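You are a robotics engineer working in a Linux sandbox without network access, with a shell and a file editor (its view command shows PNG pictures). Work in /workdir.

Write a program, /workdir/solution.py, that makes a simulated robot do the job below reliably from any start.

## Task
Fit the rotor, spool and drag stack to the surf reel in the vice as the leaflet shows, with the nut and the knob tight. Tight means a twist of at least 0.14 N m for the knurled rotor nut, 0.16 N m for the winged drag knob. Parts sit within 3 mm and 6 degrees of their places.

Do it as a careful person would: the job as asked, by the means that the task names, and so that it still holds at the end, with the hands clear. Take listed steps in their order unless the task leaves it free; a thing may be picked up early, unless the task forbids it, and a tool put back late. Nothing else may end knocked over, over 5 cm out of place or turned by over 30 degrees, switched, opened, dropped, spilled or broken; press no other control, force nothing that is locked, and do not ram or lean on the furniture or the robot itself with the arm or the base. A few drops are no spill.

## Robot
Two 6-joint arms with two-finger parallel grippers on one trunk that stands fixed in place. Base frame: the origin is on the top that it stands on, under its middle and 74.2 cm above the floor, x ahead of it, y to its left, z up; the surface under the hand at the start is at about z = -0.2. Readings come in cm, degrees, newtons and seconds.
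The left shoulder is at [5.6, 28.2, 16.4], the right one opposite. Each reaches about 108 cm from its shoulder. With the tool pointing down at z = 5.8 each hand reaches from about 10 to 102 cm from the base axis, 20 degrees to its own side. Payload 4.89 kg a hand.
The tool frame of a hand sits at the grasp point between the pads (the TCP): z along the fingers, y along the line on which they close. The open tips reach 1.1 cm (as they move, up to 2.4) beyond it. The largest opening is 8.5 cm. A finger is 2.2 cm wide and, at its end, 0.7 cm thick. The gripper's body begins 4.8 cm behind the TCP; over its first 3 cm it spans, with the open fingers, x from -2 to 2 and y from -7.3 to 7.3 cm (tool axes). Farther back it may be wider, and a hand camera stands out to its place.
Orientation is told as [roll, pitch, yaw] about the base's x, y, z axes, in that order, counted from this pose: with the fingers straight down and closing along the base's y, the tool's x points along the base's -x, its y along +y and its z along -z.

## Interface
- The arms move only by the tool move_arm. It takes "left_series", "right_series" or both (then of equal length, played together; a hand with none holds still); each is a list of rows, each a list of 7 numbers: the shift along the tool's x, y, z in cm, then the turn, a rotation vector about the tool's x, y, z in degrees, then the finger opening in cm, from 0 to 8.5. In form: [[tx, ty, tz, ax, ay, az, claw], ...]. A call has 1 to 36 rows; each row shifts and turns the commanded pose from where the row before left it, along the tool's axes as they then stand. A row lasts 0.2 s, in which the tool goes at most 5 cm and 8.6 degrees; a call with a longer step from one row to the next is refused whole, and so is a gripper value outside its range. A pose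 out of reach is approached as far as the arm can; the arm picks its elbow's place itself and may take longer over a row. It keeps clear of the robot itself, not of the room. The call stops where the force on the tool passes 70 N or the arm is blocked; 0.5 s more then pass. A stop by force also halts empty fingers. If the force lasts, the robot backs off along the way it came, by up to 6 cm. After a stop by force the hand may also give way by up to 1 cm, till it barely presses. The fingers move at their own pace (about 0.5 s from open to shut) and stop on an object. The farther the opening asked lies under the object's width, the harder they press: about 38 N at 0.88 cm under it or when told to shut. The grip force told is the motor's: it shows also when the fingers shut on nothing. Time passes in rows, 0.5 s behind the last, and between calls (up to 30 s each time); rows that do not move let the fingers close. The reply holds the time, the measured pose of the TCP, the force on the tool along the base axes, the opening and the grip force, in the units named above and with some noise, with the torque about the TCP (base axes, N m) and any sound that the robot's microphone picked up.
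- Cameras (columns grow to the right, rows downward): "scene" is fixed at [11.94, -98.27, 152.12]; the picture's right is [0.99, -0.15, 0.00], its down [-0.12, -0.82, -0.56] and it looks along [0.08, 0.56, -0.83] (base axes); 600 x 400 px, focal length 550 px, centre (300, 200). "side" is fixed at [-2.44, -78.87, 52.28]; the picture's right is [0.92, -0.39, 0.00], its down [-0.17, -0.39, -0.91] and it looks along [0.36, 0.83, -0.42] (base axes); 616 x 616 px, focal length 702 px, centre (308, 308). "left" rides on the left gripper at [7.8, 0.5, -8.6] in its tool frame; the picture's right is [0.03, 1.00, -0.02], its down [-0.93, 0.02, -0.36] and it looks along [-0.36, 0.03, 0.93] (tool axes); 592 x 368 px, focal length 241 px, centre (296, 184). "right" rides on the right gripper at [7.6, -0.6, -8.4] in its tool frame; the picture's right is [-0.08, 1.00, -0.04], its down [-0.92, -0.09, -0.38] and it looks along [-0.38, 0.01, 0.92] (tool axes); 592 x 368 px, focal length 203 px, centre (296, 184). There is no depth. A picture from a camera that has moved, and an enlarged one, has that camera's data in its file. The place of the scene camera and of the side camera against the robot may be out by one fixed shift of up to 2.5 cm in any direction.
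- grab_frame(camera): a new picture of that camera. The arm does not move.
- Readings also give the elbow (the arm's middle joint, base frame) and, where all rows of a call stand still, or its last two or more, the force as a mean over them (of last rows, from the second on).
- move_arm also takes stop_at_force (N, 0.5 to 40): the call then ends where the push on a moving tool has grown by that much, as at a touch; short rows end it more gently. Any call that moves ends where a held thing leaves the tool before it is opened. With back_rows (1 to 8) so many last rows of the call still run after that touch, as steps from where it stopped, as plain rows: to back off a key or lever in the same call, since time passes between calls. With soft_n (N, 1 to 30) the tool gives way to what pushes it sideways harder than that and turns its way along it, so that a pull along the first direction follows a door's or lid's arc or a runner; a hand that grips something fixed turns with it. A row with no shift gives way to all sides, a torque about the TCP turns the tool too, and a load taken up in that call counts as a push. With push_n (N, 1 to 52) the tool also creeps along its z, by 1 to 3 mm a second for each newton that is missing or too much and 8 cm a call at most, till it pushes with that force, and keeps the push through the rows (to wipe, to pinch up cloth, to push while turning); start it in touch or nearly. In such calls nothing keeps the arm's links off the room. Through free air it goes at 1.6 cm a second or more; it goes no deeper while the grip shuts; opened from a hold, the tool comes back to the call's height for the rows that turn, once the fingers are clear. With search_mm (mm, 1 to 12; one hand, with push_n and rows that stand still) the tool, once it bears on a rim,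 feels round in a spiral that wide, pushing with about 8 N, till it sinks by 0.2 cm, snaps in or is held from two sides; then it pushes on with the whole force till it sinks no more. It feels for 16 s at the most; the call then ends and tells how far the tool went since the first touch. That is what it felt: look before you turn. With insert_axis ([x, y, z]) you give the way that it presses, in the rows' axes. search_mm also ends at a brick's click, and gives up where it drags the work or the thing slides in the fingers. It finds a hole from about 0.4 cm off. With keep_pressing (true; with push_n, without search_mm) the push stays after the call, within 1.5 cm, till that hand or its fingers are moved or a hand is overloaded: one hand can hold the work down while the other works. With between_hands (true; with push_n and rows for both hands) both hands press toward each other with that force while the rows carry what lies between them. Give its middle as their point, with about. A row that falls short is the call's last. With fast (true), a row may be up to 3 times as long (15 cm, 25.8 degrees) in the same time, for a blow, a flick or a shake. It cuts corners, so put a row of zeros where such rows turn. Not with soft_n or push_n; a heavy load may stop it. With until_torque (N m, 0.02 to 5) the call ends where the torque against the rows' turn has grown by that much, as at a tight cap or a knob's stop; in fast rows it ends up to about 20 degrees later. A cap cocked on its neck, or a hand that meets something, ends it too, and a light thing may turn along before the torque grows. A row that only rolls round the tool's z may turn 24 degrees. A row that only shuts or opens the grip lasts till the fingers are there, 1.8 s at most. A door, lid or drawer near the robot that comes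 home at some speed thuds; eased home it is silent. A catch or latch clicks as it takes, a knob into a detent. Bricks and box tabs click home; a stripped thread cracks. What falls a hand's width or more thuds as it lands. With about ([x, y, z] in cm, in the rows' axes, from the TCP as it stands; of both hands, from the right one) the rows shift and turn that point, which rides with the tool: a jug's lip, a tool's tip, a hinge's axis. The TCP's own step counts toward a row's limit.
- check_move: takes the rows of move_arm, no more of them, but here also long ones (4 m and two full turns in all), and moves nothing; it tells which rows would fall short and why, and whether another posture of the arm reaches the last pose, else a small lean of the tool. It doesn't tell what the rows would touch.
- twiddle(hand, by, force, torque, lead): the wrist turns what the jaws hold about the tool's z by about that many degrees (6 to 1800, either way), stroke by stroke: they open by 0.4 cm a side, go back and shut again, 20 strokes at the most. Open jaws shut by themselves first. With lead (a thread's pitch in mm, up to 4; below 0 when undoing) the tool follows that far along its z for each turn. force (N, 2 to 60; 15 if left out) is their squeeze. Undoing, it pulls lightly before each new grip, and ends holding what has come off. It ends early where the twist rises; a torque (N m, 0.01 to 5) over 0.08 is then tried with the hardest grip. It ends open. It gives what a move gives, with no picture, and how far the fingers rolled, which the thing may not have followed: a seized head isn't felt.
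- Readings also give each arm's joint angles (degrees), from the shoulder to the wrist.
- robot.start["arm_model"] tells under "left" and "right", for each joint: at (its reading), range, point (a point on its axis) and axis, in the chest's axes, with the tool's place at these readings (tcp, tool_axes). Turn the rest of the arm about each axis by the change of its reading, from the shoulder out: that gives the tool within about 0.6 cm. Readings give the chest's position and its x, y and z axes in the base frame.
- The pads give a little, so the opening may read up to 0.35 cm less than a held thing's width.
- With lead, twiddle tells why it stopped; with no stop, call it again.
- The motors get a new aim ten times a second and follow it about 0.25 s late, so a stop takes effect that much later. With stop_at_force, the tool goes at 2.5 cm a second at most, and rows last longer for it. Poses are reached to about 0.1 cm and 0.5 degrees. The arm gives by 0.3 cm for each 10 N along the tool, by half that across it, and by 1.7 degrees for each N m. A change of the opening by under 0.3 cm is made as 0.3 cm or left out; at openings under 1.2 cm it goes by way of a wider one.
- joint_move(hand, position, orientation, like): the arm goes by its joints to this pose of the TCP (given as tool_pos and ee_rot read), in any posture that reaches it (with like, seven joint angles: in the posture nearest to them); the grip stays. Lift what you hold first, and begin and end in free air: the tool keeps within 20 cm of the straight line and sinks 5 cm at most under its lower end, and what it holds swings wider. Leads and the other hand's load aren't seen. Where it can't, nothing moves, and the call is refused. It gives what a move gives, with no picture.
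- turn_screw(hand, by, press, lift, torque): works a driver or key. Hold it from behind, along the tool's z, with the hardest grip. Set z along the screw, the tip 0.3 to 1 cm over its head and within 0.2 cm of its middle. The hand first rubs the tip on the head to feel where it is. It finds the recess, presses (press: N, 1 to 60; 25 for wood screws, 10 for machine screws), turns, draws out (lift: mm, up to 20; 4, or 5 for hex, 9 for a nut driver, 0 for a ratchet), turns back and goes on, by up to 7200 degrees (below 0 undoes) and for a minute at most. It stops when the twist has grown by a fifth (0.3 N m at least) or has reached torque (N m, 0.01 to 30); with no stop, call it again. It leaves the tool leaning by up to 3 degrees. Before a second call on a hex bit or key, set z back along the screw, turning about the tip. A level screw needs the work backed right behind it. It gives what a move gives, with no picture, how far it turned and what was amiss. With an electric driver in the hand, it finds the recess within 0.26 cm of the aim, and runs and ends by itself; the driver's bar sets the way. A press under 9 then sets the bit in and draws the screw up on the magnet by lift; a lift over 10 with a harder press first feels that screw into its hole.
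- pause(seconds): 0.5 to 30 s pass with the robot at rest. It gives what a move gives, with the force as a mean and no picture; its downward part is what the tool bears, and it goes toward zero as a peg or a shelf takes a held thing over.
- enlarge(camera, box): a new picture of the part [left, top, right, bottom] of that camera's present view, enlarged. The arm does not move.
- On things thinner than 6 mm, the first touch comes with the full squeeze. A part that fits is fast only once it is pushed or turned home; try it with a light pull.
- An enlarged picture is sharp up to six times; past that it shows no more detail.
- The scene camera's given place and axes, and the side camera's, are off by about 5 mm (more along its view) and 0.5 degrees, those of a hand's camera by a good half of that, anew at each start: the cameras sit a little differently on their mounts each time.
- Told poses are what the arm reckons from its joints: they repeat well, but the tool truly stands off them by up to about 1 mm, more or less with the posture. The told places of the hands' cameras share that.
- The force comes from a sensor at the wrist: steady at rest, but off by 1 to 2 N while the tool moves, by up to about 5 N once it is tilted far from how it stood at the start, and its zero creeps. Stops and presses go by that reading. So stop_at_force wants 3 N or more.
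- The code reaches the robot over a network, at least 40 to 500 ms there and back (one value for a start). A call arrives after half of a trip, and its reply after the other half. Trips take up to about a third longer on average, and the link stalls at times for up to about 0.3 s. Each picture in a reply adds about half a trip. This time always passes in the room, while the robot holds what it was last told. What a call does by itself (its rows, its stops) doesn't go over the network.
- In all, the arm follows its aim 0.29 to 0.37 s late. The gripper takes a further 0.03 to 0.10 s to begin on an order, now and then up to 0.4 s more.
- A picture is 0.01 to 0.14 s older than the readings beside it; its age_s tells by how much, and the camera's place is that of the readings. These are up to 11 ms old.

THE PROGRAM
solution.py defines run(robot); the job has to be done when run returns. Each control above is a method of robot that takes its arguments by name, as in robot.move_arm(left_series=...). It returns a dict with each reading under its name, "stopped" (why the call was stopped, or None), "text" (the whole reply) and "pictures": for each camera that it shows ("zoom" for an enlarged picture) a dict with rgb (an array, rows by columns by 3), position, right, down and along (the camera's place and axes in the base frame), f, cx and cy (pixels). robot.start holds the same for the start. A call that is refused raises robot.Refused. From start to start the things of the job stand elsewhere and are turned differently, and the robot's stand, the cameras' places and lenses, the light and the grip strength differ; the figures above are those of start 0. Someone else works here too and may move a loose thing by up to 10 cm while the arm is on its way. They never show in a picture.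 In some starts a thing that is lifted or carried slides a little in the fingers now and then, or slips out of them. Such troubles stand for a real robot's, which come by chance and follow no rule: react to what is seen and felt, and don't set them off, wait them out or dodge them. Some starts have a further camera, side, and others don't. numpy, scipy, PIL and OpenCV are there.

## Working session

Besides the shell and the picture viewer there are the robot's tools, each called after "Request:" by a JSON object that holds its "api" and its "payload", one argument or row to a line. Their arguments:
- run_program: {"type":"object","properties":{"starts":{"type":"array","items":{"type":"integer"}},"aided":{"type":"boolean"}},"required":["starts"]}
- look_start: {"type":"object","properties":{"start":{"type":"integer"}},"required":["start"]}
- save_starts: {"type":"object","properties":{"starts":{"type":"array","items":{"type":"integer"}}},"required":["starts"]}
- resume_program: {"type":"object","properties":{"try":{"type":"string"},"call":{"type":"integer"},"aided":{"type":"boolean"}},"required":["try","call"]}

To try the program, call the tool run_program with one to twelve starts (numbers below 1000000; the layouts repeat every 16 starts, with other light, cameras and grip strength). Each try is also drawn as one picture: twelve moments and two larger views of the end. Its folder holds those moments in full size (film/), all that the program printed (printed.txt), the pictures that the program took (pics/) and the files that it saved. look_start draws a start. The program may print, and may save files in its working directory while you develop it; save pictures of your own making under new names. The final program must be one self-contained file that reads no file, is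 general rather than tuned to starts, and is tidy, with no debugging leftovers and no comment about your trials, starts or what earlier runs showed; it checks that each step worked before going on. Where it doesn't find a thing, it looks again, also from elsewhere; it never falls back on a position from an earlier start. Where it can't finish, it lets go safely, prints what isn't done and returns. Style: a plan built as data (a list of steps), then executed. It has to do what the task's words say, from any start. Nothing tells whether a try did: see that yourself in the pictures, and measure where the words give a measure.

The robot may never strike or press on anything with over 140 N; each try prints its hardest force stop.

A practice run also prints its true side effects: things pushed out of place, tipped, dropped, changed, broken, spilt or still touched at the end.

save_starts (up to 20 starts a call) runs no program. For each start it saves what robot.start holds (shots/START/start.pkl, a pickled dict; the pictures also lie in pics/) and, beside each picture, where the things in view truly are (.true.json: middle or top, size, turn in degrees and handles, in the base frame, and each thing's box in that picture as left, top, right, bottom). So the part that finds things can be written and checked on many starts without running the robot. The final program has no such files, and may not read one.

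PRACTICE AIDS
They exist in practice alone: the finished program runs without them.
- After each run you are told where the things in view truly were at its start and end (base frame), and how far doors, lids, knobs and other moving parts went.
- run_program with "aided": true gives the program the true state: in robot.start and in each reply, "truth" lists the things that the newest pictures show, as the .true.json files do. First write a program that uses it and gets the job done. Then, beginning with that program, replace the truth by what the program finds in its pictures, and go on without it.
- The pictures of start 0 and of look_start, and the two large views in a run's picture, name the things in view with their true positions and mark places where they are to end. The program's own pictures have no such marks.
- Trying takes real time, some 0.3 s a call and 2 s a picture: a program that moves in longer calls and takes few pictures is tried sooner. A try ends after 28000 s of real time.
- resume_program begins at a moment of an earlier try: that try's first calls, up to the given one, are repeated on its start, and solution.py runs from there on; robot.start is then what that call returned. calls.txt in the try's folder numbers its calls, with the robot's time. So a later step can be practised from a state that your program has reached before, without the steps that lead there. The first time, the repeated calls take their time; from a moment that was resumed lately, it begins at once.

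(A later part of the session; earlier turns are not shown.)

Request:
{"api": "run_program", "payload": {
  "starts": [98,100,102,106,107,108,126,111,112,115,117,120],
  "aided": true
}}

```text
start 98: the program ran to its end; ended at 75 s after 49 calls; force stops 0; side effects: none; picture: runs/033_start98/film.png
truly, at the start (base frame, cm): pinion bearing middle [25.8, -5.8, 1.0], turned 103.0 degrees; roller clutch middle [24.9, 9.6, 0.6], turned 35.0 degrees; clutch hood middle [29.1, -25.6, 1.5], turned 103.0 degrees; surf reel rotor middle [40.7, -8.0, 3.5], turned -22.0 degrees; click wheel middle [21.7, 4.0, 0.2], turned 96.0 degrees; surf reel spool middle [7.9, -24.7, 2.0], turned -102.0 degrees; carbon drag disc middle [32.7, 16.5, 1.5], turned 96.0 degrees; steel drag disc middle [39.4, 23.4, 1.5], turned 93.0 degrees; carbon drag disc middle [32.4, 23.2, 1.5], turned -100.0 degrees; bronze drag disc middle [32.1, 29.9, 1.5], turned -94.0 degrees; carbon drag disc middle [39.7, 16.7, 1.5], turned 88.0 degrees; pressure plate middle [39.2, 30.1, 1.7], turned 109.0 degrees; knurled rotor nut middle [13.1, -7.1, 0.5], turned 125.0 degrees; winged drag knob middle [31.7, 44.0, 0.9], turned 141.0 degrees; leaflet middle [57.2, 9.9, 13.1], turned -90.0 degrees; white parts board middle [32.5, -16.5, 0.6], turned -96.0 degrees
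truly, at the end (base frame, cm): pinion bearing middle [25.8, -5.8, 1.0], turned 103.0 degrees; roller clutch middle [24.9, 9.6, 0.6], turned 35.0 degrees; clutch hood middle [29.1, -25.6, 1.5], turned 103.0 degrees; surf reel rotor middle [40.7, -8.0, 3.5], turned -22.0 degrees; click wheel middle [21.7, 4.0, 0.2], turned 96.0 degrees; surf reel spool middle [7.9, -24.7, 2.0], turned -102.0 degrees; carbon drag disc middle [32.7, 16.5, 1.5], turned 96.0 degrees; steel drag disc middle [39.4, 23.4, 1.5], turned 93.0 degrees; carbon drag disc middle [32.4, 23.2, 1.5], turned -100.0 degrees; bronze drag disc middle [32.1, 29.9, 1.5], turned -94.0 degrees; carbon drag disc middle [39.7, 16.7, 1.5], turned 88.0 degrees; pressure plate middle [39.2, 30.1, 1.7], turned 109.0 degrees; knurled rotor nut middle [13.1, -7.1, 0.5], turned 125.0 degrees; winged drag knob middle [31.7, 44.0, 0.9], turned 141.0 degrees

start 100: the program ran to its end; ended at 71 s after 49 calls; force stops 0; side effects: none; picture: runs/033_start100/film.png
truly, at the start (base frame, cm): pinion bearing middle [25.7, -15.7, 0.7], turned 153.0 degrees; roller clutch middle [15.1, -2.7, 0.3], turned -168.0 degrees; clutch hood middle [47.2, -26.9, 0.4], turned 70.0 degrees; surf reel rotor middle [43.7, -15.7, 2.7], turned -74.0 degrees; click wheel middle [45.3, 0.2, -0.1], turned 178.0 degrees; surf reel spool middle [30.3, -33.8, 2.4], turned 97.0 degrees; carbon drag disc middle [24.0, 14.6, 1.1], turned 74.0 degrees; steel drag disc middle [24.4, 27.9, 1.1], turned 81.0 degrees; carbon drag disc middle [31.2, 21.1, 1.1], turned -91.0 degrees; bronze drag disc middle [24.2, 21.3, 1.1], turned -93.0 degrees; carbon drag disc middle [31.0, 14.3, 1.1], turned 85.0 degrees; pressure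 plate middle [31.4, 27.9, 1.4], turned -82.0 degrees; knurled rotor nut middle [44.8, 5.8, 0.2], turned -128.0 degrees; winged drag knob middle [21.9, 0.7, 0.6], turned 31.0 degrees; leaflet middle [59.6, 2.8, 12.7], turned -92.0 degrees
truly, at the end (base frame, cm): pinion bearing middle [25.7, -15.7, 0.7], turned 153.0 degrees; roller clutch middle [15.1, -2.7, 0.3], turned -168.0 degrees; clutch hood middle [47.2, -26.9, 0.4], turned 70.0 degrees; surf reel rotor middle [43.7, -15.7, 2.7], turned -74.0 degrees; click wheel middle [45.3, 0.2, -0.1], turned 178.0 degrees; surf reel spool middle [30.3, -33.8, 2.4], turned 97.0 degrees; carbon drag disc middle [24.0, 14.6, 1.1], turned 74.0 degrees; steel drag disc middle [24.4, 27.9, 1.1], turned 81.0 degrees; carbon drag disc middle [31.2, 21.1, 1.1], turned -91.0 degrees; bronze drag disc middle [24.2, 21.3, 1.1], turned -93.0 degrees; carbon drag disc middle [31.0, 14.3, 1.1], turned 85.0 degrees; pressure plate middle [31.4, 27.9, 1.4], turned -82.0 degrees; knurled rotor nut middle [44.8, 5.8, 0.2], turned -128.0 degrees; winged drag knob middle [21.9, 0.7, 0.6], turned 31.0 degrees

start 102: the program ran to its end; ended at 82 s after 49 calls; force stops 0; side effects: none; picture: runs/033_start102/film.png
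truly, at the start (base frame, cm): pinion bearing middle [26.6, -20.2, 0.6], turned -73.0 degrees; roller clutch middle [15.0, -27.5, -0.2], turned 71.0 degrees; clutch hood middle [24.3, -2.1, 0.0], turned -133.0 degrees; surf reel rotor middle [39.8, -13.4, 2.8], turned 110.0 degrees; click wheel middle [35.4, 7.9, -0.6], turned 60.0 degrees; surf reel spool middle [48.1, -23.3, 1.7], turned 41.0 degrees; carbon drag disc middle [24.3, 13.2, 0.7], turned -103.0 degrees; steel drag disc middle [30.6, 20.6, 0.7], turned -66.0 degrees; carbon drag disc middle [23.6, 20.0, 0.7], turned -83.0 degrees; bronze drag disc middle [31.2, 14.0, 0.7], turned -87.0 degrees; carbon drag disc middle [23.0, 26.6, 0.7], turned -73.0 degrees; pressure plate middle [30.0, 27.3, 0.9], turned 112.0 degrees; knurled rotor nut middle [25.1, 33.0, -0.3], turned 167.0 degrees; winged drag knob middle [8.9, 20.3, 0.2], turned -143.0 degrees; leaflet middle [57.3, 7.2, 12.3], turned -83.0 degrees; white parts board middle [35.9, -25.6, -0.2], turned -73.0 degrees
truly, at the end (base frame, cm): pinion bearing middle [26.6, -20.2, 0.6], turned -73.0 degrees; roller clutch middle [15.0, -27.5, -0.2], turned 71.0 degrees; clutch hood middle [24.3, -2.1, 0.0], turned -133.0 degrees; surf reel rotor middle [39.8, -13.4, 2.8], turned 110.0 degrees; click wheel middle [35.4, 7.9, -0.6], turned 60.0 degrees; surf reel spool middle [48.1, -23.3, 1.7], turned 41.0 degrees; carbon drag disc middle [24.3, 13.2, 0.7], turned -103.0 degrees; steel drag disc middle [30.6, 20.6, 0.7], turned -66.0 degrees; carbon drag disc middle [23.6, 20.0, 0.7], turned -83.0 degrees; bronze drag disc middle [31.2, 14.0, 0.7], turned -87.0 degrees; carbon drag disc middle [23.0, 26.6, 0.7], turned -73.0 degrees; pressure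 plate middle [30.0, 27.3, 0.9], turned 112.0 degrees; knurled rotor nut middle [25.1, 33.0, -0.3], turned 167.0 degrees; winged drag knob middle [8.9, 20.3, 0.2], turned -143.0 degrees

start 106: the program ran to its end; ended at 73 s after 49 calls; force stops 0; side effects: none; picture: runs/033_start106/film.png
truly, at the start (base frame, cm): pinion bearing middle [23.1, -12.7, 0.3], turned 178.0 degrees; roller clutch middle [21.9, 0.6, -0.1], turned 17.0 degrees; clutch hood middle [6.6, -14.6, 0.0], turned -29.0 degrees; surf reel rotor middle [9.6, 13.0, 2.0], turned -131.0 degrees; click wheel middle [35.6, 12.9, -0.5], turned -83.0 degrees; surf reel spool middle [41.8, -20.4, 2.1], turned 96.0 degrees; carbon drag disc middle [26.5, 35.7, 0.8], turned 107.0 degrees; steel drag disc middle [28.5, 22.5, 0.8], turned 80.0 degrees; carbon drag disc middle [35.5, 23.5, 0.8], turned 93.0 degrees; bronze drag disc middle [27.5, 29.1, 0.8], turned -76.0 degrees; carbon drag disc middle [34.5, 30.1, 0.8], turned 121.0 degrees; pressure plate middle [33.5, 36.8, 1.0], turned 89.0 degrees; knurled rotor nut middle [14.9, 1.3, -0.2], turned 109.0 degrees; winged drag knob middle [11.7, 24.0, 0.2], turned -92.0 degrees; leaflet middle [56.9, 9.3, 12.3], turned -85.0 degrees
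truly, at the end (base frame, cm): pinion bearing middle [23.1, -12.7, 0.3], turned 178.0 degrees; roller clutch middle [21.9, 0.6, -0.1], turned 17.0 degrees; clutch hood middle [6.6, -14.6, 0.0], turned -29.0 degrees; surf reel rotor middle [9.6, 13.0, 2.0], turned -131.0 degrees; click wheel middle [35.6, 12.9, -0.5], turned -83.0 degrees; surf reel spool middle [41.8, -20.4, 2.1], turned 96.0 degrees; carbon drag disc middle [26.5, 35.7, 0.8], turned 107.0 degrees; steel drag disc middle [28.5, 22.5, 0.8], turned 80.0 degrees; carbon drag disc middle [35.5, 23.5, 0.8], turned 93.0 degrees; bronze drag disc middle [27.5, 29.1, 0.8], turned -76.0 degrees; carbon drag disc middle [34.5, 30.1, 0.8], turned 121.0 degrees; pressure plate middle [33.5, 36.8, 1.0], turned 89.0 degrees; knurled rotor nut middle [14.9, 1.3, -0.2], turned 109.0 degrees; winged drag knob middle [11.7, 24.0, 0.2], turned -92.0 degrees

start 107: the program ran to its end; ended at 75 s after 49 calls; force stops 0; side effects: none; picture: runs/033_start107/film.png
truly, at the start (base frame, cm): pinion bearing middle [28.0, -7.7, 0.4], turned -38.0 degrees; roller clutch middle [30.3, -36.4, 0.0], turned -83.0 degrees; clutch hood middle [11.5, -9.2, 0.2], turned -93.0 degrees; surf reel rotor middle [19.3, 0.3, 2.1], turned -28.0 degrees; click wheel middle [7.8, -1.8, -0.4], turned -102.0 degrees; surf reel spool middle [37.6, -28.0, 2.2], turned 74.0 degrees; carbon drag disc middle [32.4, 12.2, 0.9], turned 85.0 degrees; steel drag disc middle [32.2, 25.7, 0.9], turned 88.0 degrees; carbon drag disc middle [32.3, 19.0, 0.9], turned -105.0 degrees; bronze drag disc middle [39.3, 19.1, 0.9], turned 88.0 degrees; carbon drag disc middle [39.4, 12.4, 0.9], turned 96.0 degrees; pressure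 plate middle [39.2, 25.8, 1.1], turned 78.0 degrees; knurled rotor nut middle [18.6, 18.4, -0.1], turned 167.0 degrees; winged drag knob middle [43.1, 35.1, 0.4], turned -39.0 degrees; leaflet middle [56.7, -6.2, 12.5], turned -94.0 degrees; white parts board middle [32.6, 19.0, 0.2], turned -89.0 degrees
truly, at the end (base frame, cm): pinion bearing middle [28.0, -7.7, 0.4], turned -38.0 degrees; roller clutch middle [30.3, -36.4, 0.0], turned -83.0 degrees; clutch hood middle [11.5, -9.2, 0.2], turned -93.0 degrees; surf reel rotor middle [19.3, 0.3, 2.1], turned -28.0 degrees; click wheel middle [7.8, -1.8, -0.4], turned -102.0 degrees; surf reel spool middle [37.6, -28.0, 2.2], turned 74.0 degrees; carbon drag disc middle [32.4, 12.2, 0.9], turned 85.0 degrees; steel drag disc middle [32.2, 25.7, 0.9], turned 88.0 degrees; carbon drag disc middle [32.3, 19.0, 0.9], turned -105.0 degrees; bronze drag disc middle [39.3, 19.1, 0.9], turned 88.0 degrees; carbon drag disc middle [39.4, 12.4, 0.9], turned 96.0 degrees; pressure plate middle [39.2, 25.8, 1.1], turned 78.0 degrees; knurled rotor nut middle [18.6, 18.4, -0.1], turned 167.0 degrees; winged drag knob middle [43.1, 35.1, 0.4], turned -39.0 degrees

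start 108: the program ran to its end; ended at 72 s after 49 calls; force stops 0; side effects: none; picture: runs/033_start108/film.png
truly, at the start (base frame, cm): pinion bearing middle [15.9, -19.6, 1.0], turned 171.0 degrees; roller clutch middle [13.5, 7.2, 0.6], turned 173.0 degrees; clutch hood middle [27.2, -17.0, 1.5], turned 130.0 degrees; surf reel rotor middle [34.0, -12.0, 3.5], turned 26.0 degrees; click wheel middle [39.5, 35.3, 0.2], turned -113.0 degrees; surf reel spool middle [22.9, -12.5, 2.7], turned -179.0 degrees; carbon drag disc middle [36.9, 18.8, 1.4], turned -112.0 degrees; steel drag disc middle [35.9, 12.1, 1.4], turned -117.0 degrees; carbon drag disc middle [31.0, 26.5, 1.4], turned -116.0 degrees; bronze drag disc middle [30.0, 19.9, 1.4], turned 72.0 degrees; carbon drag disc middle [29.0, 13.2, 1.4], turned -118.0 degrees; pressure plate middle [38.0, 25.4, 1.7], turned 70.0 degrees; knurled rotor nut middle [23.8, 16.5, 1.3], turned 40.0 degrees; winged drag knob middle [5.6, 10.7, 0.9], turned 29.0 degrees; leaflet middle [56.5, 8.4, 13.0], turned -80.0 degrees; white parts board middle [30.4, 19.8, 0.7], turned -99.0 degrees
truly, at the end (base frame, cm): pinion bearing middle [15.9, -19.6, 1.0], turned 171.0 degrees; roller clutch middle [13.5, 7.2, 0.6], turned 173.0 degrees; clutch hood middle [27.2, -17.0, 1.5], turned 130.0 degrees; surf reel rotor middle [34.0, -12.0, 3.5], turned 26.0 degrees; click wheel middle [39.5, 35.3, 0.2], turned -113.0 degrees; surf reel spool middle [22.9, -12.5, 2.7], turned -179.0 degrees; carbon drag disc middle [36.9, 18.8, 1.4], turned -112.0 degrees; steel drag disc middle [35.9, 12.1, 1.4], turned -117.0 degrees; carbon drag disc middle [31.0, 26.5, 1.4], turned -116.0 degrees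; bronze drag disc middle [30.0, 19.9, 1.4], turned 72.0 degrees; carbon drag disc middle [29.0, 13.2, 1.4], turned -118.0 degrees; pressure plate middle [38.0, 25.4, 1.7], turned 70.0 degrees; knurled rotor nut middle [23.8, 16.5, 1.3], turned 40.0 degrees; winged drag knob middle [5.6, 10.7, 0.9], turned 29.0 degrees

start 126: the program ran to its end; ended at 70 s after 49 calls; force stops 0; side effects: none; picture: runs/033_start126/film.png
truly, at the start (base frame, cm): pinion bearing middle [20.5, -10.2, 0.8], turned 25.0 degrees; roller clutch middle [12.9, -8.7, 0.4], turned 22.0 degrees; clutch hood middle [41.5, -14.5, 0.5], turned 12.0 degrees; surf reel rotor middle [2.9, -19.7, 2.5], turned -83.0 degrees; click wheel middle [29.1, 25.1, 0.8], turned 25.0 degrees; surf reel spool middle [40.3, -25.0, 2.4], turned 132.0 degrees; carbon drag disc middle [36.1, 14.8, 1.3], turned -71.0 degrees; steel drag disc middle [42.3, 22.2, 1.3], turned -74.0 degrees; carbon drag disc middle [35.4, 21.5, 1.3], turned -81.0 degrees; bronze drag disc middle [43.0, 15.5, 1.3], turned -93.0 degrees; carbon drag disc middle [34.7, 28.2, 1.3], turned 99.0 degrees; pressure plate middle [41.8, 28.8, 1.5], turned -70.0 degrees; knurled rotor nut middle [16.4, 4.7, 0.3], turned 176.0 degrees; winged drag knob middle [23.6, 2.2, 0.7], turned 171.0 degrees; leaflet middle [57.4, 1.7, 12.8], turned -93.0 degrees; white parts board middle [35.7, 21.5, 0.6], turned -85.0 degrees
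truly, at the end (base frame, cm): pinion bearing middle [20.5, -10.2, 0.8], turned 25.0 degrees; roller clutch middle [12.9, -8.7, 0.4], turned 22.0 degrees; clutch hood middle [41.5, -14.5, 0.5], turned 12.0 degrees; surf reel rotor middle [2.9, -19.7, 2.5], turned -83.0 degrees; click wheel middle [29.1, 25.1, 0.8], turned 25.0 degrees; surf reel spool middle [40.3, -25.0, 2.4], turned 132.0 degrees; carbon drag disc middle [36.1, 14.8, 1.3], turned -71.0 degrees; steel drag disc middle [42.3, 22.2, 1.3], turned -74.0 degrees; carbon drag disc middle [35.4, 21.5, 1.3], turned -81.0 degrees; bronze drag disc middle [43.0, 15.5, 1.3], turned -93.0 degrees; carbon drag disc middle [34.7, 28.2, 1.3], turned 99.0 degrees; pressure plate middle [41.8, 28.8, 1.5], turned -70.0 degrees; knurled rotor nut middle [16.4, 4.7, 0.3], turned 176.0 degrees; winged drag knob middle [23.6, 2.2, 0.7], turned 171.0 degrees

start 111: the program ran to its end; ended at 84 s after 49 calls; force stops 0; side effects: none; picture: runs/033_start111/film.png
truly, at the start (base frame, cm): pinion bearing middle [22.2, -7.1, 0.2], turned 62.0 degrees; roller clutch middle [43.8, -16.2, -0.2], turned -116.0 degrees; clutch hood middle [33.7, -26.0, 0.8], turned 34.0 degrees; surf reel rotor middle [25.5, -24.2, 2.7], turned 54.0 degrees; click wheel middle [18.0, -2.3, -0.6], turned 104.0 degrees; surf reel spool middle [10.3, -24.8, 1.2], turned 62.0 degrees; carbon drag disc middle [39.8, 13.5, 0.7], turned -86.0 degrees; steel drag disc middle [31.0, 17.7, 0.7], turned -78.0 degrees; carbon drag disc middle [37.6, 19.9, 0.7], turned -45.0 degrees; bronze drag disc middle [33.1, 11.4, 0.7], turned 131.0 degrees; carbon drag disc middle [29.0, 24.1, 0.7], turned 127.0 degrees;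 pressure plate middle [35.6, 26.2, 0.9], turned -84.0 degrees; knurled rotor nut middle [44.0, -9.8, -0.3], turned -39.0 degrees; winged drag knob middle [3.1, 22.8, 0.2], turned 123.0 degrees; leaflet middle [57.8, -5.8, 12.3], turned -94.0 degrees; white parts board middle [31.4, 17.8, 0.0], turned -72.0 degrees
truly, at the end (base frame, cm): pinion bearing middle [22.2, -7.1, 0.2], turned 62.0 degrees; roller clutch middle [43.8, -16.2, -0.2], turned -116.0 degrees; clutch hood middle [33.7, -26.0, 0.8], turned 34.0 degrees; surf reel rotor middle [25.5, -24.2, 2.7], turned 54.0 degrees; click wheel middle [18.0, -2.3, -0.6], turned 104.0 degrees; surf reel spool middle [10.3, -24.8, 1.2], turned 62.0 degrees; carbon drag disc middle [39.8, 13.5, 0.7], turned -86.0 degrees; steel drag disc middle [31.0, 17.7, 0.7], turned -78.0 degrees; carbon drag disc middle [37.6, 19.9, 0.7], turned -45.0 degrees; bronze drag disc middle [33.1, 11.4, 0.7], turned 131.0 degrees; carbon drag disc middle [29.0, 24.1, 0.7], turned 127.0 degrees; pressure plate middle [35.6, 26.2, 0.9], turned -84.0 degrees; knurled rotor nut middle [44.0, -9.8, -0.3], turned -39.0 degrees; winged drag knob middle [3.1, 22.8, 0.2], turned 123.0 degrees

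start 112: the program ran to its end; ended at 79 s after 49 calls; force stops 0; side effects: none; picture: runs/033_start112/film.png
truly, at the start (base frame, cm): pinion bearing middle [23.6, -10.8, 0.8], turned -33.0 degrees; roller clutch middle [33.2, -3.6, 0.4], turned -152.0 degrees; clutch hood middle [37.7, -36.6, 0.5], turned -1.0 degrees; surf reel rotor middle [39.2, -17.2, 3.3], turned 160.0 degrees; click wheel middle [43.8, 10.5, 0.0], turned 13.0 degrees; surf reel spool middle [25.3, -20.1, 2.5], turned -43.0 degrees; carbon drag disc middle [29.8, 13.8, 1.3], turned -92.0 degrees; steel drag disc middle [28.2, 20.2, 1.3], turned 109.0 degrees; carbon drag disc middle [35.1, 21.8, 1.3], turned -87.0 degrees; bronze drag disc middle [26.7, 26.8, 1.3], turned 98.0 degrees; carbon drag disc middle [36.6, 15.3, 1.3], turned 118.0 degrees; pressure plate middle [33.6, 28.4, 1.5], turned -63.0 degrees; knurled rotor nut middle [26.6, -4.6, 0.3], turned 18.0 degrees; winged drag knob middle [36.9, 38.9, 0.7], turned -111.0 degrees; leaflet middle [60.1, 1.0, 12.8], turned -81.0 degrees; white parts board middle [28.6, 20.4, 0.5], turned -77.0 degrees
truly, at the end (base frame, cm): pinion bearing middle [23.6, -10.8, 0.8], turned -33.0 degrees; roller clutch middle [33.2, -3.6, 0.4], turned -152.0 degrees; clutch hood middle [37.7, -36.6, 0.5], turned -1.0 degrees; surf reel rotor middle [39.2, -17.2, 3.3], turned 160.0 degrees; click wheel middle [43.8, 10.5, 0.0], turned 13.0 degrees; surf reel spool middle [25.3, -20.1, 2.5], turned -43.0 degrees; carbon drag disc middle [29.8, 13.8, 1.3], turned -92.0 degrees; steel drag disc middle [28.2, 20.2, 1.3], turned 109.0 degrees; carbon drag disc middle [35.1, 21.8, 1.3], turned -87.0 degrees; bronze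 drag disc middle [26.7, 26.8, 1.3], turned 98.0 degrees; carbon drag disc middle [36.6, 15.3, 1.3], turned 118.0 degrees; pressure plate middle [33.6, 28.4, 1.5], turned -63.0 degrees; knurled rotor nut middle [26.6, -4.6, 0.3], turned 18.0 degrees; winged drag knob middle [36.9, 38.9, 0.7], turned -111.0 degrees

start 115: the program ran to its end; ended at 67 s after 49 calls; force stops 0; side effects: none; picture: runs/033_start115/film.png
truly, at the start (base frame, cm): pinion bearing middle [25.9, -11.1, 0.7], turned -91.0 degrees; roller clutch middle [40.3, -39.0, -0.1], turned -4.0 degrees; clutch hood middle [30.5, -35.4, 0.0], turned -11.0 degrees; surf reel rotor middle [15.0, -20.9, 2.0], turned 0.0 degrees; click wheel middle [47.9, 35.0, -0.5], turned 94.0 degrees; surf reel spool middle [18.8, -1.8, 1.2], turned 171.0 degrees; carbon drag disc middle [32.1, 14.3, 0.7], turned -72.0 degrees; steel drag disc middle [31.6, 20.8, 0.7], turned 86.0 degrees; carbon drag disc middle [38.5, 21.5, 0.7], turned -97.0 degrees; bronze drag disc middle [31.0, 27.6, 0.7], turned 82.0 degrees; carbon drag disc middle [39.2, 14.8, 0.7], turned 99.0 degrees; pressure plate middle [38.0, 28.2, 1.0], turned 86.0 degrees; knurled rotor nut middle [15.9, 5.3, -0.2], turned -37.0 degrees; winged drag knob middle [57.3, 24.6, 0.2], turned -77.0 degrees; leaflet middle [60.6, -8.5, 12.3], turned -80.0 degrees; white parts board middle [33.1, -19.0, -0.1], turned -91.0 degrees
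truly, at the end (base frame, cm): pinion bearing middle [25.9, -11.1, 0.7], turned -91.0 degrees; roller clutch middle [40.3, -39.0, -0.1], turned -4.0 degrees; clutch hood middle [30.5, -35.4, 0.0], turned -11.0 degrees; surf reel rotor middle [15.0, -20.9, 2.0], turned 0.0 degrees; click wheel middle [47.9, 35.0, -0.5], turned 94.0 degrees; surf reel spool middle [18.8, -1.8, 1.2], turned 171.0 degrees; carbon drag disc middle [32.1, 14.3, 0.7], turned -72.0 degrees; steel drag disc middle [31.6, 20.8, 0.7], turned 86.0 degrees; carbon drag disc middle [38.5, 21.5, 0.7], turned -97.0 degrees; bronze drag disc middle [31.0, 27.6, 0.7], turned 82.0 degrees; carbon drag disc middle [39.2, 14.8, 0.7], turned 99.0 degrees; pressure plate middle [38.0, 28.2, 1.0], turned 86.0 degrees; knurled rotor nut middle [15.9, 5.3, -0.2], turned -37.0 degrees; winged drag knob middle [57.3, 24.6, 0.2], turned -77.0 degrees

start 117: the program ran to its end; ended at 77 s after 49 calls; force stops 0; side effects: none; picture: runs/033_start117/film.png
truly, at the start (base frame, cm): pinion bearing middle [22.6, 14.8, 1.3], turned -94.0 degrees; roller clutch middle [44.6, -9.4, 0.5], turned 143.0 degrees; clutch hood middle [38.8, -0.9, 1.5], turned 152.0 degrees; surf reel rotor middle [9.4, 20.8, 2.6], turned 60.0 degrees; click wheel middle [15.0, 30.9, 0.1], turned -125.0 degrees; surf reel spool middle [28.5, -1.5, 2.7], turned -120.0 degrees; carbon drag disc middle [39.0, 41.7, 1.4], turned -83.0 degrees; steel drag disc middle [37.6, 48.3, 1.4], turned 96.0 degrees; carbon drag disc middle [30.8, 46.9, 1.4], turned -79.0 degrees; bronze drag disc middle [32.0, 40.4, 1.4], turned -60.0 degrees; carbon drag disc middle [29.6, 53.5, 1.4], turned 92.0 degrees; pressure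 plate middle [36.4, 54.9, 1.6], turned 106.0 degrees; knurled rotor nut middle [28.9, 60.9, 0.4], turned 130.0 degrees; winged drag knob middle [21.7, 23.7, 0.9], turned 164.0 degrees; leaflet middle [54.2, 24.0, 13.0], turned -91.0 degrees; white parts board middle [29.4, 6.5, 0.5], turned -94.0 degrees
truly, at the end (base frame, cm): pinion bearing middle [22.6, 14.8, 1.3], turned -94.0 degrees; roller clutch middle [44.6, -9.4, 0.5], turned 143.0 degrees; clutch hood middle [38.8, -0.9, 1.5], turned 152.0 degrees; surf reel rotor middle [9.4, 20.8, 2.6], turned 60.0 degrees; click wheel middle [15.0, 30.9, 0.1], turned -125.0 degrees; surf reel spool middle [28.5, -1.5, 2.7], turned -120.0 degrees; carbon drag disc middle [39.0, 41.7, 1.4], turned -83.0 degrees; steel drag disc middle [37.6, 48.3, 1.4], turned 96.0 degrees; carbon drag disc middle [30.8, 46.9, 1.4], turned -79.0 degrees; bronze drag disc middle [32.0, 40.4, 1.4], turned -60.0 degrees; carbon drag disc middle [29.6, 53.5, 1.4], turned 92.0 degrees; pressure plate middle [36.4, 54.9, 1.6], turned 106.0 degrees; knurled rotor nut middle [28.9, 60.9, 0.4], turned 130.0 degrees; winged drag knob middle [21.7, 23.7, 0.9], turned 164.0 degrees

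start 120: the program ran to its end; ended at 66 s after 49 calls; force stops 0; side effects: none; picture: runs/033_start120/film.png
truly, at the start (base frame, cm): pinion bearing middle [33.7, -6.4, 0.8], turned 53.0 degrees; roller clutch middle [13.9, -0.7, 0.4], turned 101.0 degrees; clutch hood middle [39.0, -7.2, 1.4], turned -157.0 degrees; surf reel rotor middle [16.8, -19.3, 2.6], turned -152.0 degrees; click wheel middle [35.8, 7.4, 0.6], turned -15.0 degrees; surf reel spool middle [29.4, -26.8, 2.3], turned 14.0 degrees; carbon drag disc middle [30.2, 13.8, 1.3], turned -65.0 degrees; steel drag disc middle [29.5, 20.4, 1.3], turned -62.0 degrees; carbon drag disc middle [37.1, 14.5, 1.3], turned 103.0 degrees; bronze drag disc middle [36.6, 21.1, 1.3], turned -81.0 degrees; carbon drag disc middle [28.9, 27.2, 1.3], turned -90.0 degrees; pressure plate middle [35.8, 27.8, 1.5], turned -110.0 degrees; knurled rotor nut middle [24.2, 0.5, 0.3], turned -137.0 degrees; winged drag knob middle [22.3, 41.0, 0.8], turned -124.0 degrees; leaflet middle [60.3, 3.5, 12.9], turned -77.0 degrees; white parts board middle [39.2, -15.7, 0.4], turned -93.0 degrees
truly, at the end (base frame, cm): pinion bearing middle [33.7, -6.4, 0.8], turned 53.0 degrees; roller clutch middle [13.9, -0.7, 0.4], turned 101.0 degrees; clutch hood middle [39.0, -7.2, 1.4], turned -157.0 degrees; surf reel rotor middle [16.8, -19.3, 2.6], turned -152.0 degrees; click wheel middle [35.8, 7.4, 0.6], turned -15.0 degrees; surf reel spool middle [29.4, -26.8, 2.3], turned 14.0 degrees; carbon drag disc middle [30.2, 13.8, 1.3], turned -65.0 degrees; steel drag disc middle [29.5, 20.4, 1.3], turned -62.0 degrees; carbon drag disc middle [37.1, 14.5, 1.3], turned 103.0 degrees; bronze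 drag disc middle [36.6, 21.1, 1.3], turned -81.0 degrees; carbon drag disc middle [28.9, 27.2, 1.3], turned -90.0 degrees; pressure plate middle [35.8, 27.8, 1.5], turned -110.0 degrees; knurled rotor nut middle [24.2, 0.5, 0.3], turned -137.0 degrees; winged drag knob middle [22.3, 41.0, 0.8], turned -124.0 degrees
```

```bash
cd /workdir && ls && wc -l src/*.py && grep -n "def find_reel" -A60 src/d_bench.py
```

```text
base.py
build.sh
cal0.py
carve.npy
dbg.py
e1.py
e2.py
e3.py
e4.py
ed.py
insp.pkl
kin0.py
lg.py
lib.py
m.png
meas1.py
meas2.py
meas3.py
meas4.py
mkres.py
mont.py
mv.py
off.py
old
ortho.py
ov.sh
pics
pr.py
prof.py
reels.pkl
runs
shots
sm.py
solution.py
src
st.py
start0
sv.py
t1.py
t10.py
t11.py
t12.py
t13.py
t14.py
t15.py
t16.py
t17.py
t18.py
t19.py
t2.py
t20.py
t21.py
t22.py
t23.py
t24.py
t25.py
t26.py
t27.py
t28.py
t29.py
t3.py
t30.py
t31.py
t32.py
t33.py
t4.py
t5.py
t6.py
t7.py
t8.py
t9.py
tab.py
tab2.py
tru.py
tune.py
tune2.py
v1.py
v2.py
x10.py
x11.py
x12.py
x13.py
x5.py
x6.py
x7.py
x8.py
x9.py
x_am4.py
x_common.py
x_resume.py
x_trace.py
  112 src/a_geometry.py
   77 src/b1_shapes.py
  226 src/b2_parts.py
  305 src/c_vision.py
  139 src/d_bench.py
  215 src/e_arm.py
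  160 src/f_pilot.py
  550 src/g_job.py
   96 src/h_plan.py
 1880 total
25:    def find_reel(self):
26-        """Finds the reel roughly, as the place where the pictures agree on the colours of its body, stem and pinion."""
27-        chart = Chart((5, -50), (70, 60), 0.25)
28-        shares = []
29-        for colour, _, z in REEL_MARKS:
30-            seen = sum(p.from_above(np.dstack([colour.likeness(p.hsv) * p.unhidden, p.unhidden]), chart, SHAFT_HEIGHT + z)
31-                       for p in self.pictures)
32-            shares.append(np.sqrt(cv2.GaussianBlur(seen[..., 0] / np.maximum(seen[..., 1], 1), (0, 0), 1.2)))
33-        yaws = np.arange(-180, 180, 4)
34-        scores = np.array([np.mean([ndimage.shift(share, -level(yaw)[:2] * x / chart.cell, order=0)
35-                                    for share, (_, x, _) in zip(shares, REEL_MARKS)], axis=0) for yaw in yaws])
36-        if scores.max() < 0.7:
37-            raise Trouble("the reel is not to be seen")
38-        best = np.unravel_index(scores.argmax(), scores.shape)
39-        self.reel = shift([*chart.places(best[1:]), SHAFT_HEIGHT]) @ turn(Z * yaws[best[0]])
40-
41-    def fix_reel(self, tip):
42-        """Takes the measured tip of the shaft, and finds the reel's exact heading by the edges of the vice."""
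43-        self.reel = best_turn(VICE, shift(tip), heading(self.reel[:3, 0]) + np.arange(-12, 12, 0.25), self.pictures)
44-        self.height = tip[2] - SHAFT_HEIGHT
45-
46-    def map_surroundings(self):
47-        """Finds the bare bench. Walls may stand at its sides and back, and leaflets rise behind the last of it."""
48-        layers = np.array([p.from_above(np.dstack([cv2.GaussianBlur(p.colours, (0, 0), 1.2), p.unhidden]),
49-                                        self.chart, self.height) for p in self.pictures])
50-        hidden = np.repeat(layers[..., 3:] < 0.99, 3, axis=-1)
51-        mosaic = np.ma.median(np.ma.array(layers[..., :3], mask=hidden), axis=0).filled(0)
52-        patches = ndimage.label(ndimage.binary_opening(is_bare(mosaic), np.ones((6, 6))))[0]
53-        self.bare = (patches > 0) & (np.bincount(patches.ravel())[patches] > 300)
54-        if not self.bare.any():
55-            raise Trouble("the bench is not to be seen")
56-        cells = self.chart.places(grid(*map(np.arange, self.chart.shape)))
57-        before_the_arms = self.bare & (cells[..., 0] > 15)
58-        self.find_walls(cells[before_the_arms], mosaic[before_the_arms])
59-
60-        last = ndimage.grey_closing(np.where(self.bare, cells[..., 0], -99).max(0), 56)
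61-        foot = np.c_[np.maximum(last + 0.5, self.reel[0, 3] + 18), cells[0, :, 1], 0 * last + self.height][last > 0][::4]
62-        rises = np.arange(0, LEAFLET_HEIGHT + 1, 1.5)
63-        leaflets = balls([foot + [rise / LEAFLET_SLOPE, 0, rise] for rise in rises], 0.8)
64-
65-        covered = cells[::5, ::5][~self.bare[::5, ::5]]
66-        covered = covered[self.within_walls(covered, 3)]
67-        ahead, aside = ((covered - place(self.reel)[:2]) @ self.reel[:2, :2]).T
68-        foreign = covered[(np.abs(aside) > WORK_RADIUS) & (np.abs(ahead) < 10)]
69-        piles = [np.c_[foreign, np.full(len(foreign), self.height + rise)] for rise in np.arange(3, SHAFT_HEIGHT + 2, 3)]
70-        self.backdrop = np.concatenate([leaflets, balls(piles, 2)])
71-
72-    def find_walls(self, places, colours):
73-        """The bench ends where its pale surface does, or where that takes on the other tint of a wall."""
74-        tints = np.log(colours[:, 1] / colours[:, 0])
75-        alike = np.abs(tints - np.median(tints)) < 0.025
76-        outward = level(heading(self.reel[:3, 0]) + np.array([-90, 0, 90]))[:, :2]
77-        ends = []
78-        for distances in outward @ places.T:
79-            strips = (distances - distances.min()).astype(int)
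80-            ends.append(distances.min() + np.flatnonzero(np.bincount(strips, alike - 0.6) > 2).max(initial=0) + 0.5)
81-        self.walls = np.c_[outward, ends]
82-
83-    def within_walls(self, places, margin=0.0):
84-        return np.all(places[:, :2] @ self.walls[:, :2].T < self.walls[:, 2] - margin, axis=1)
85-
```

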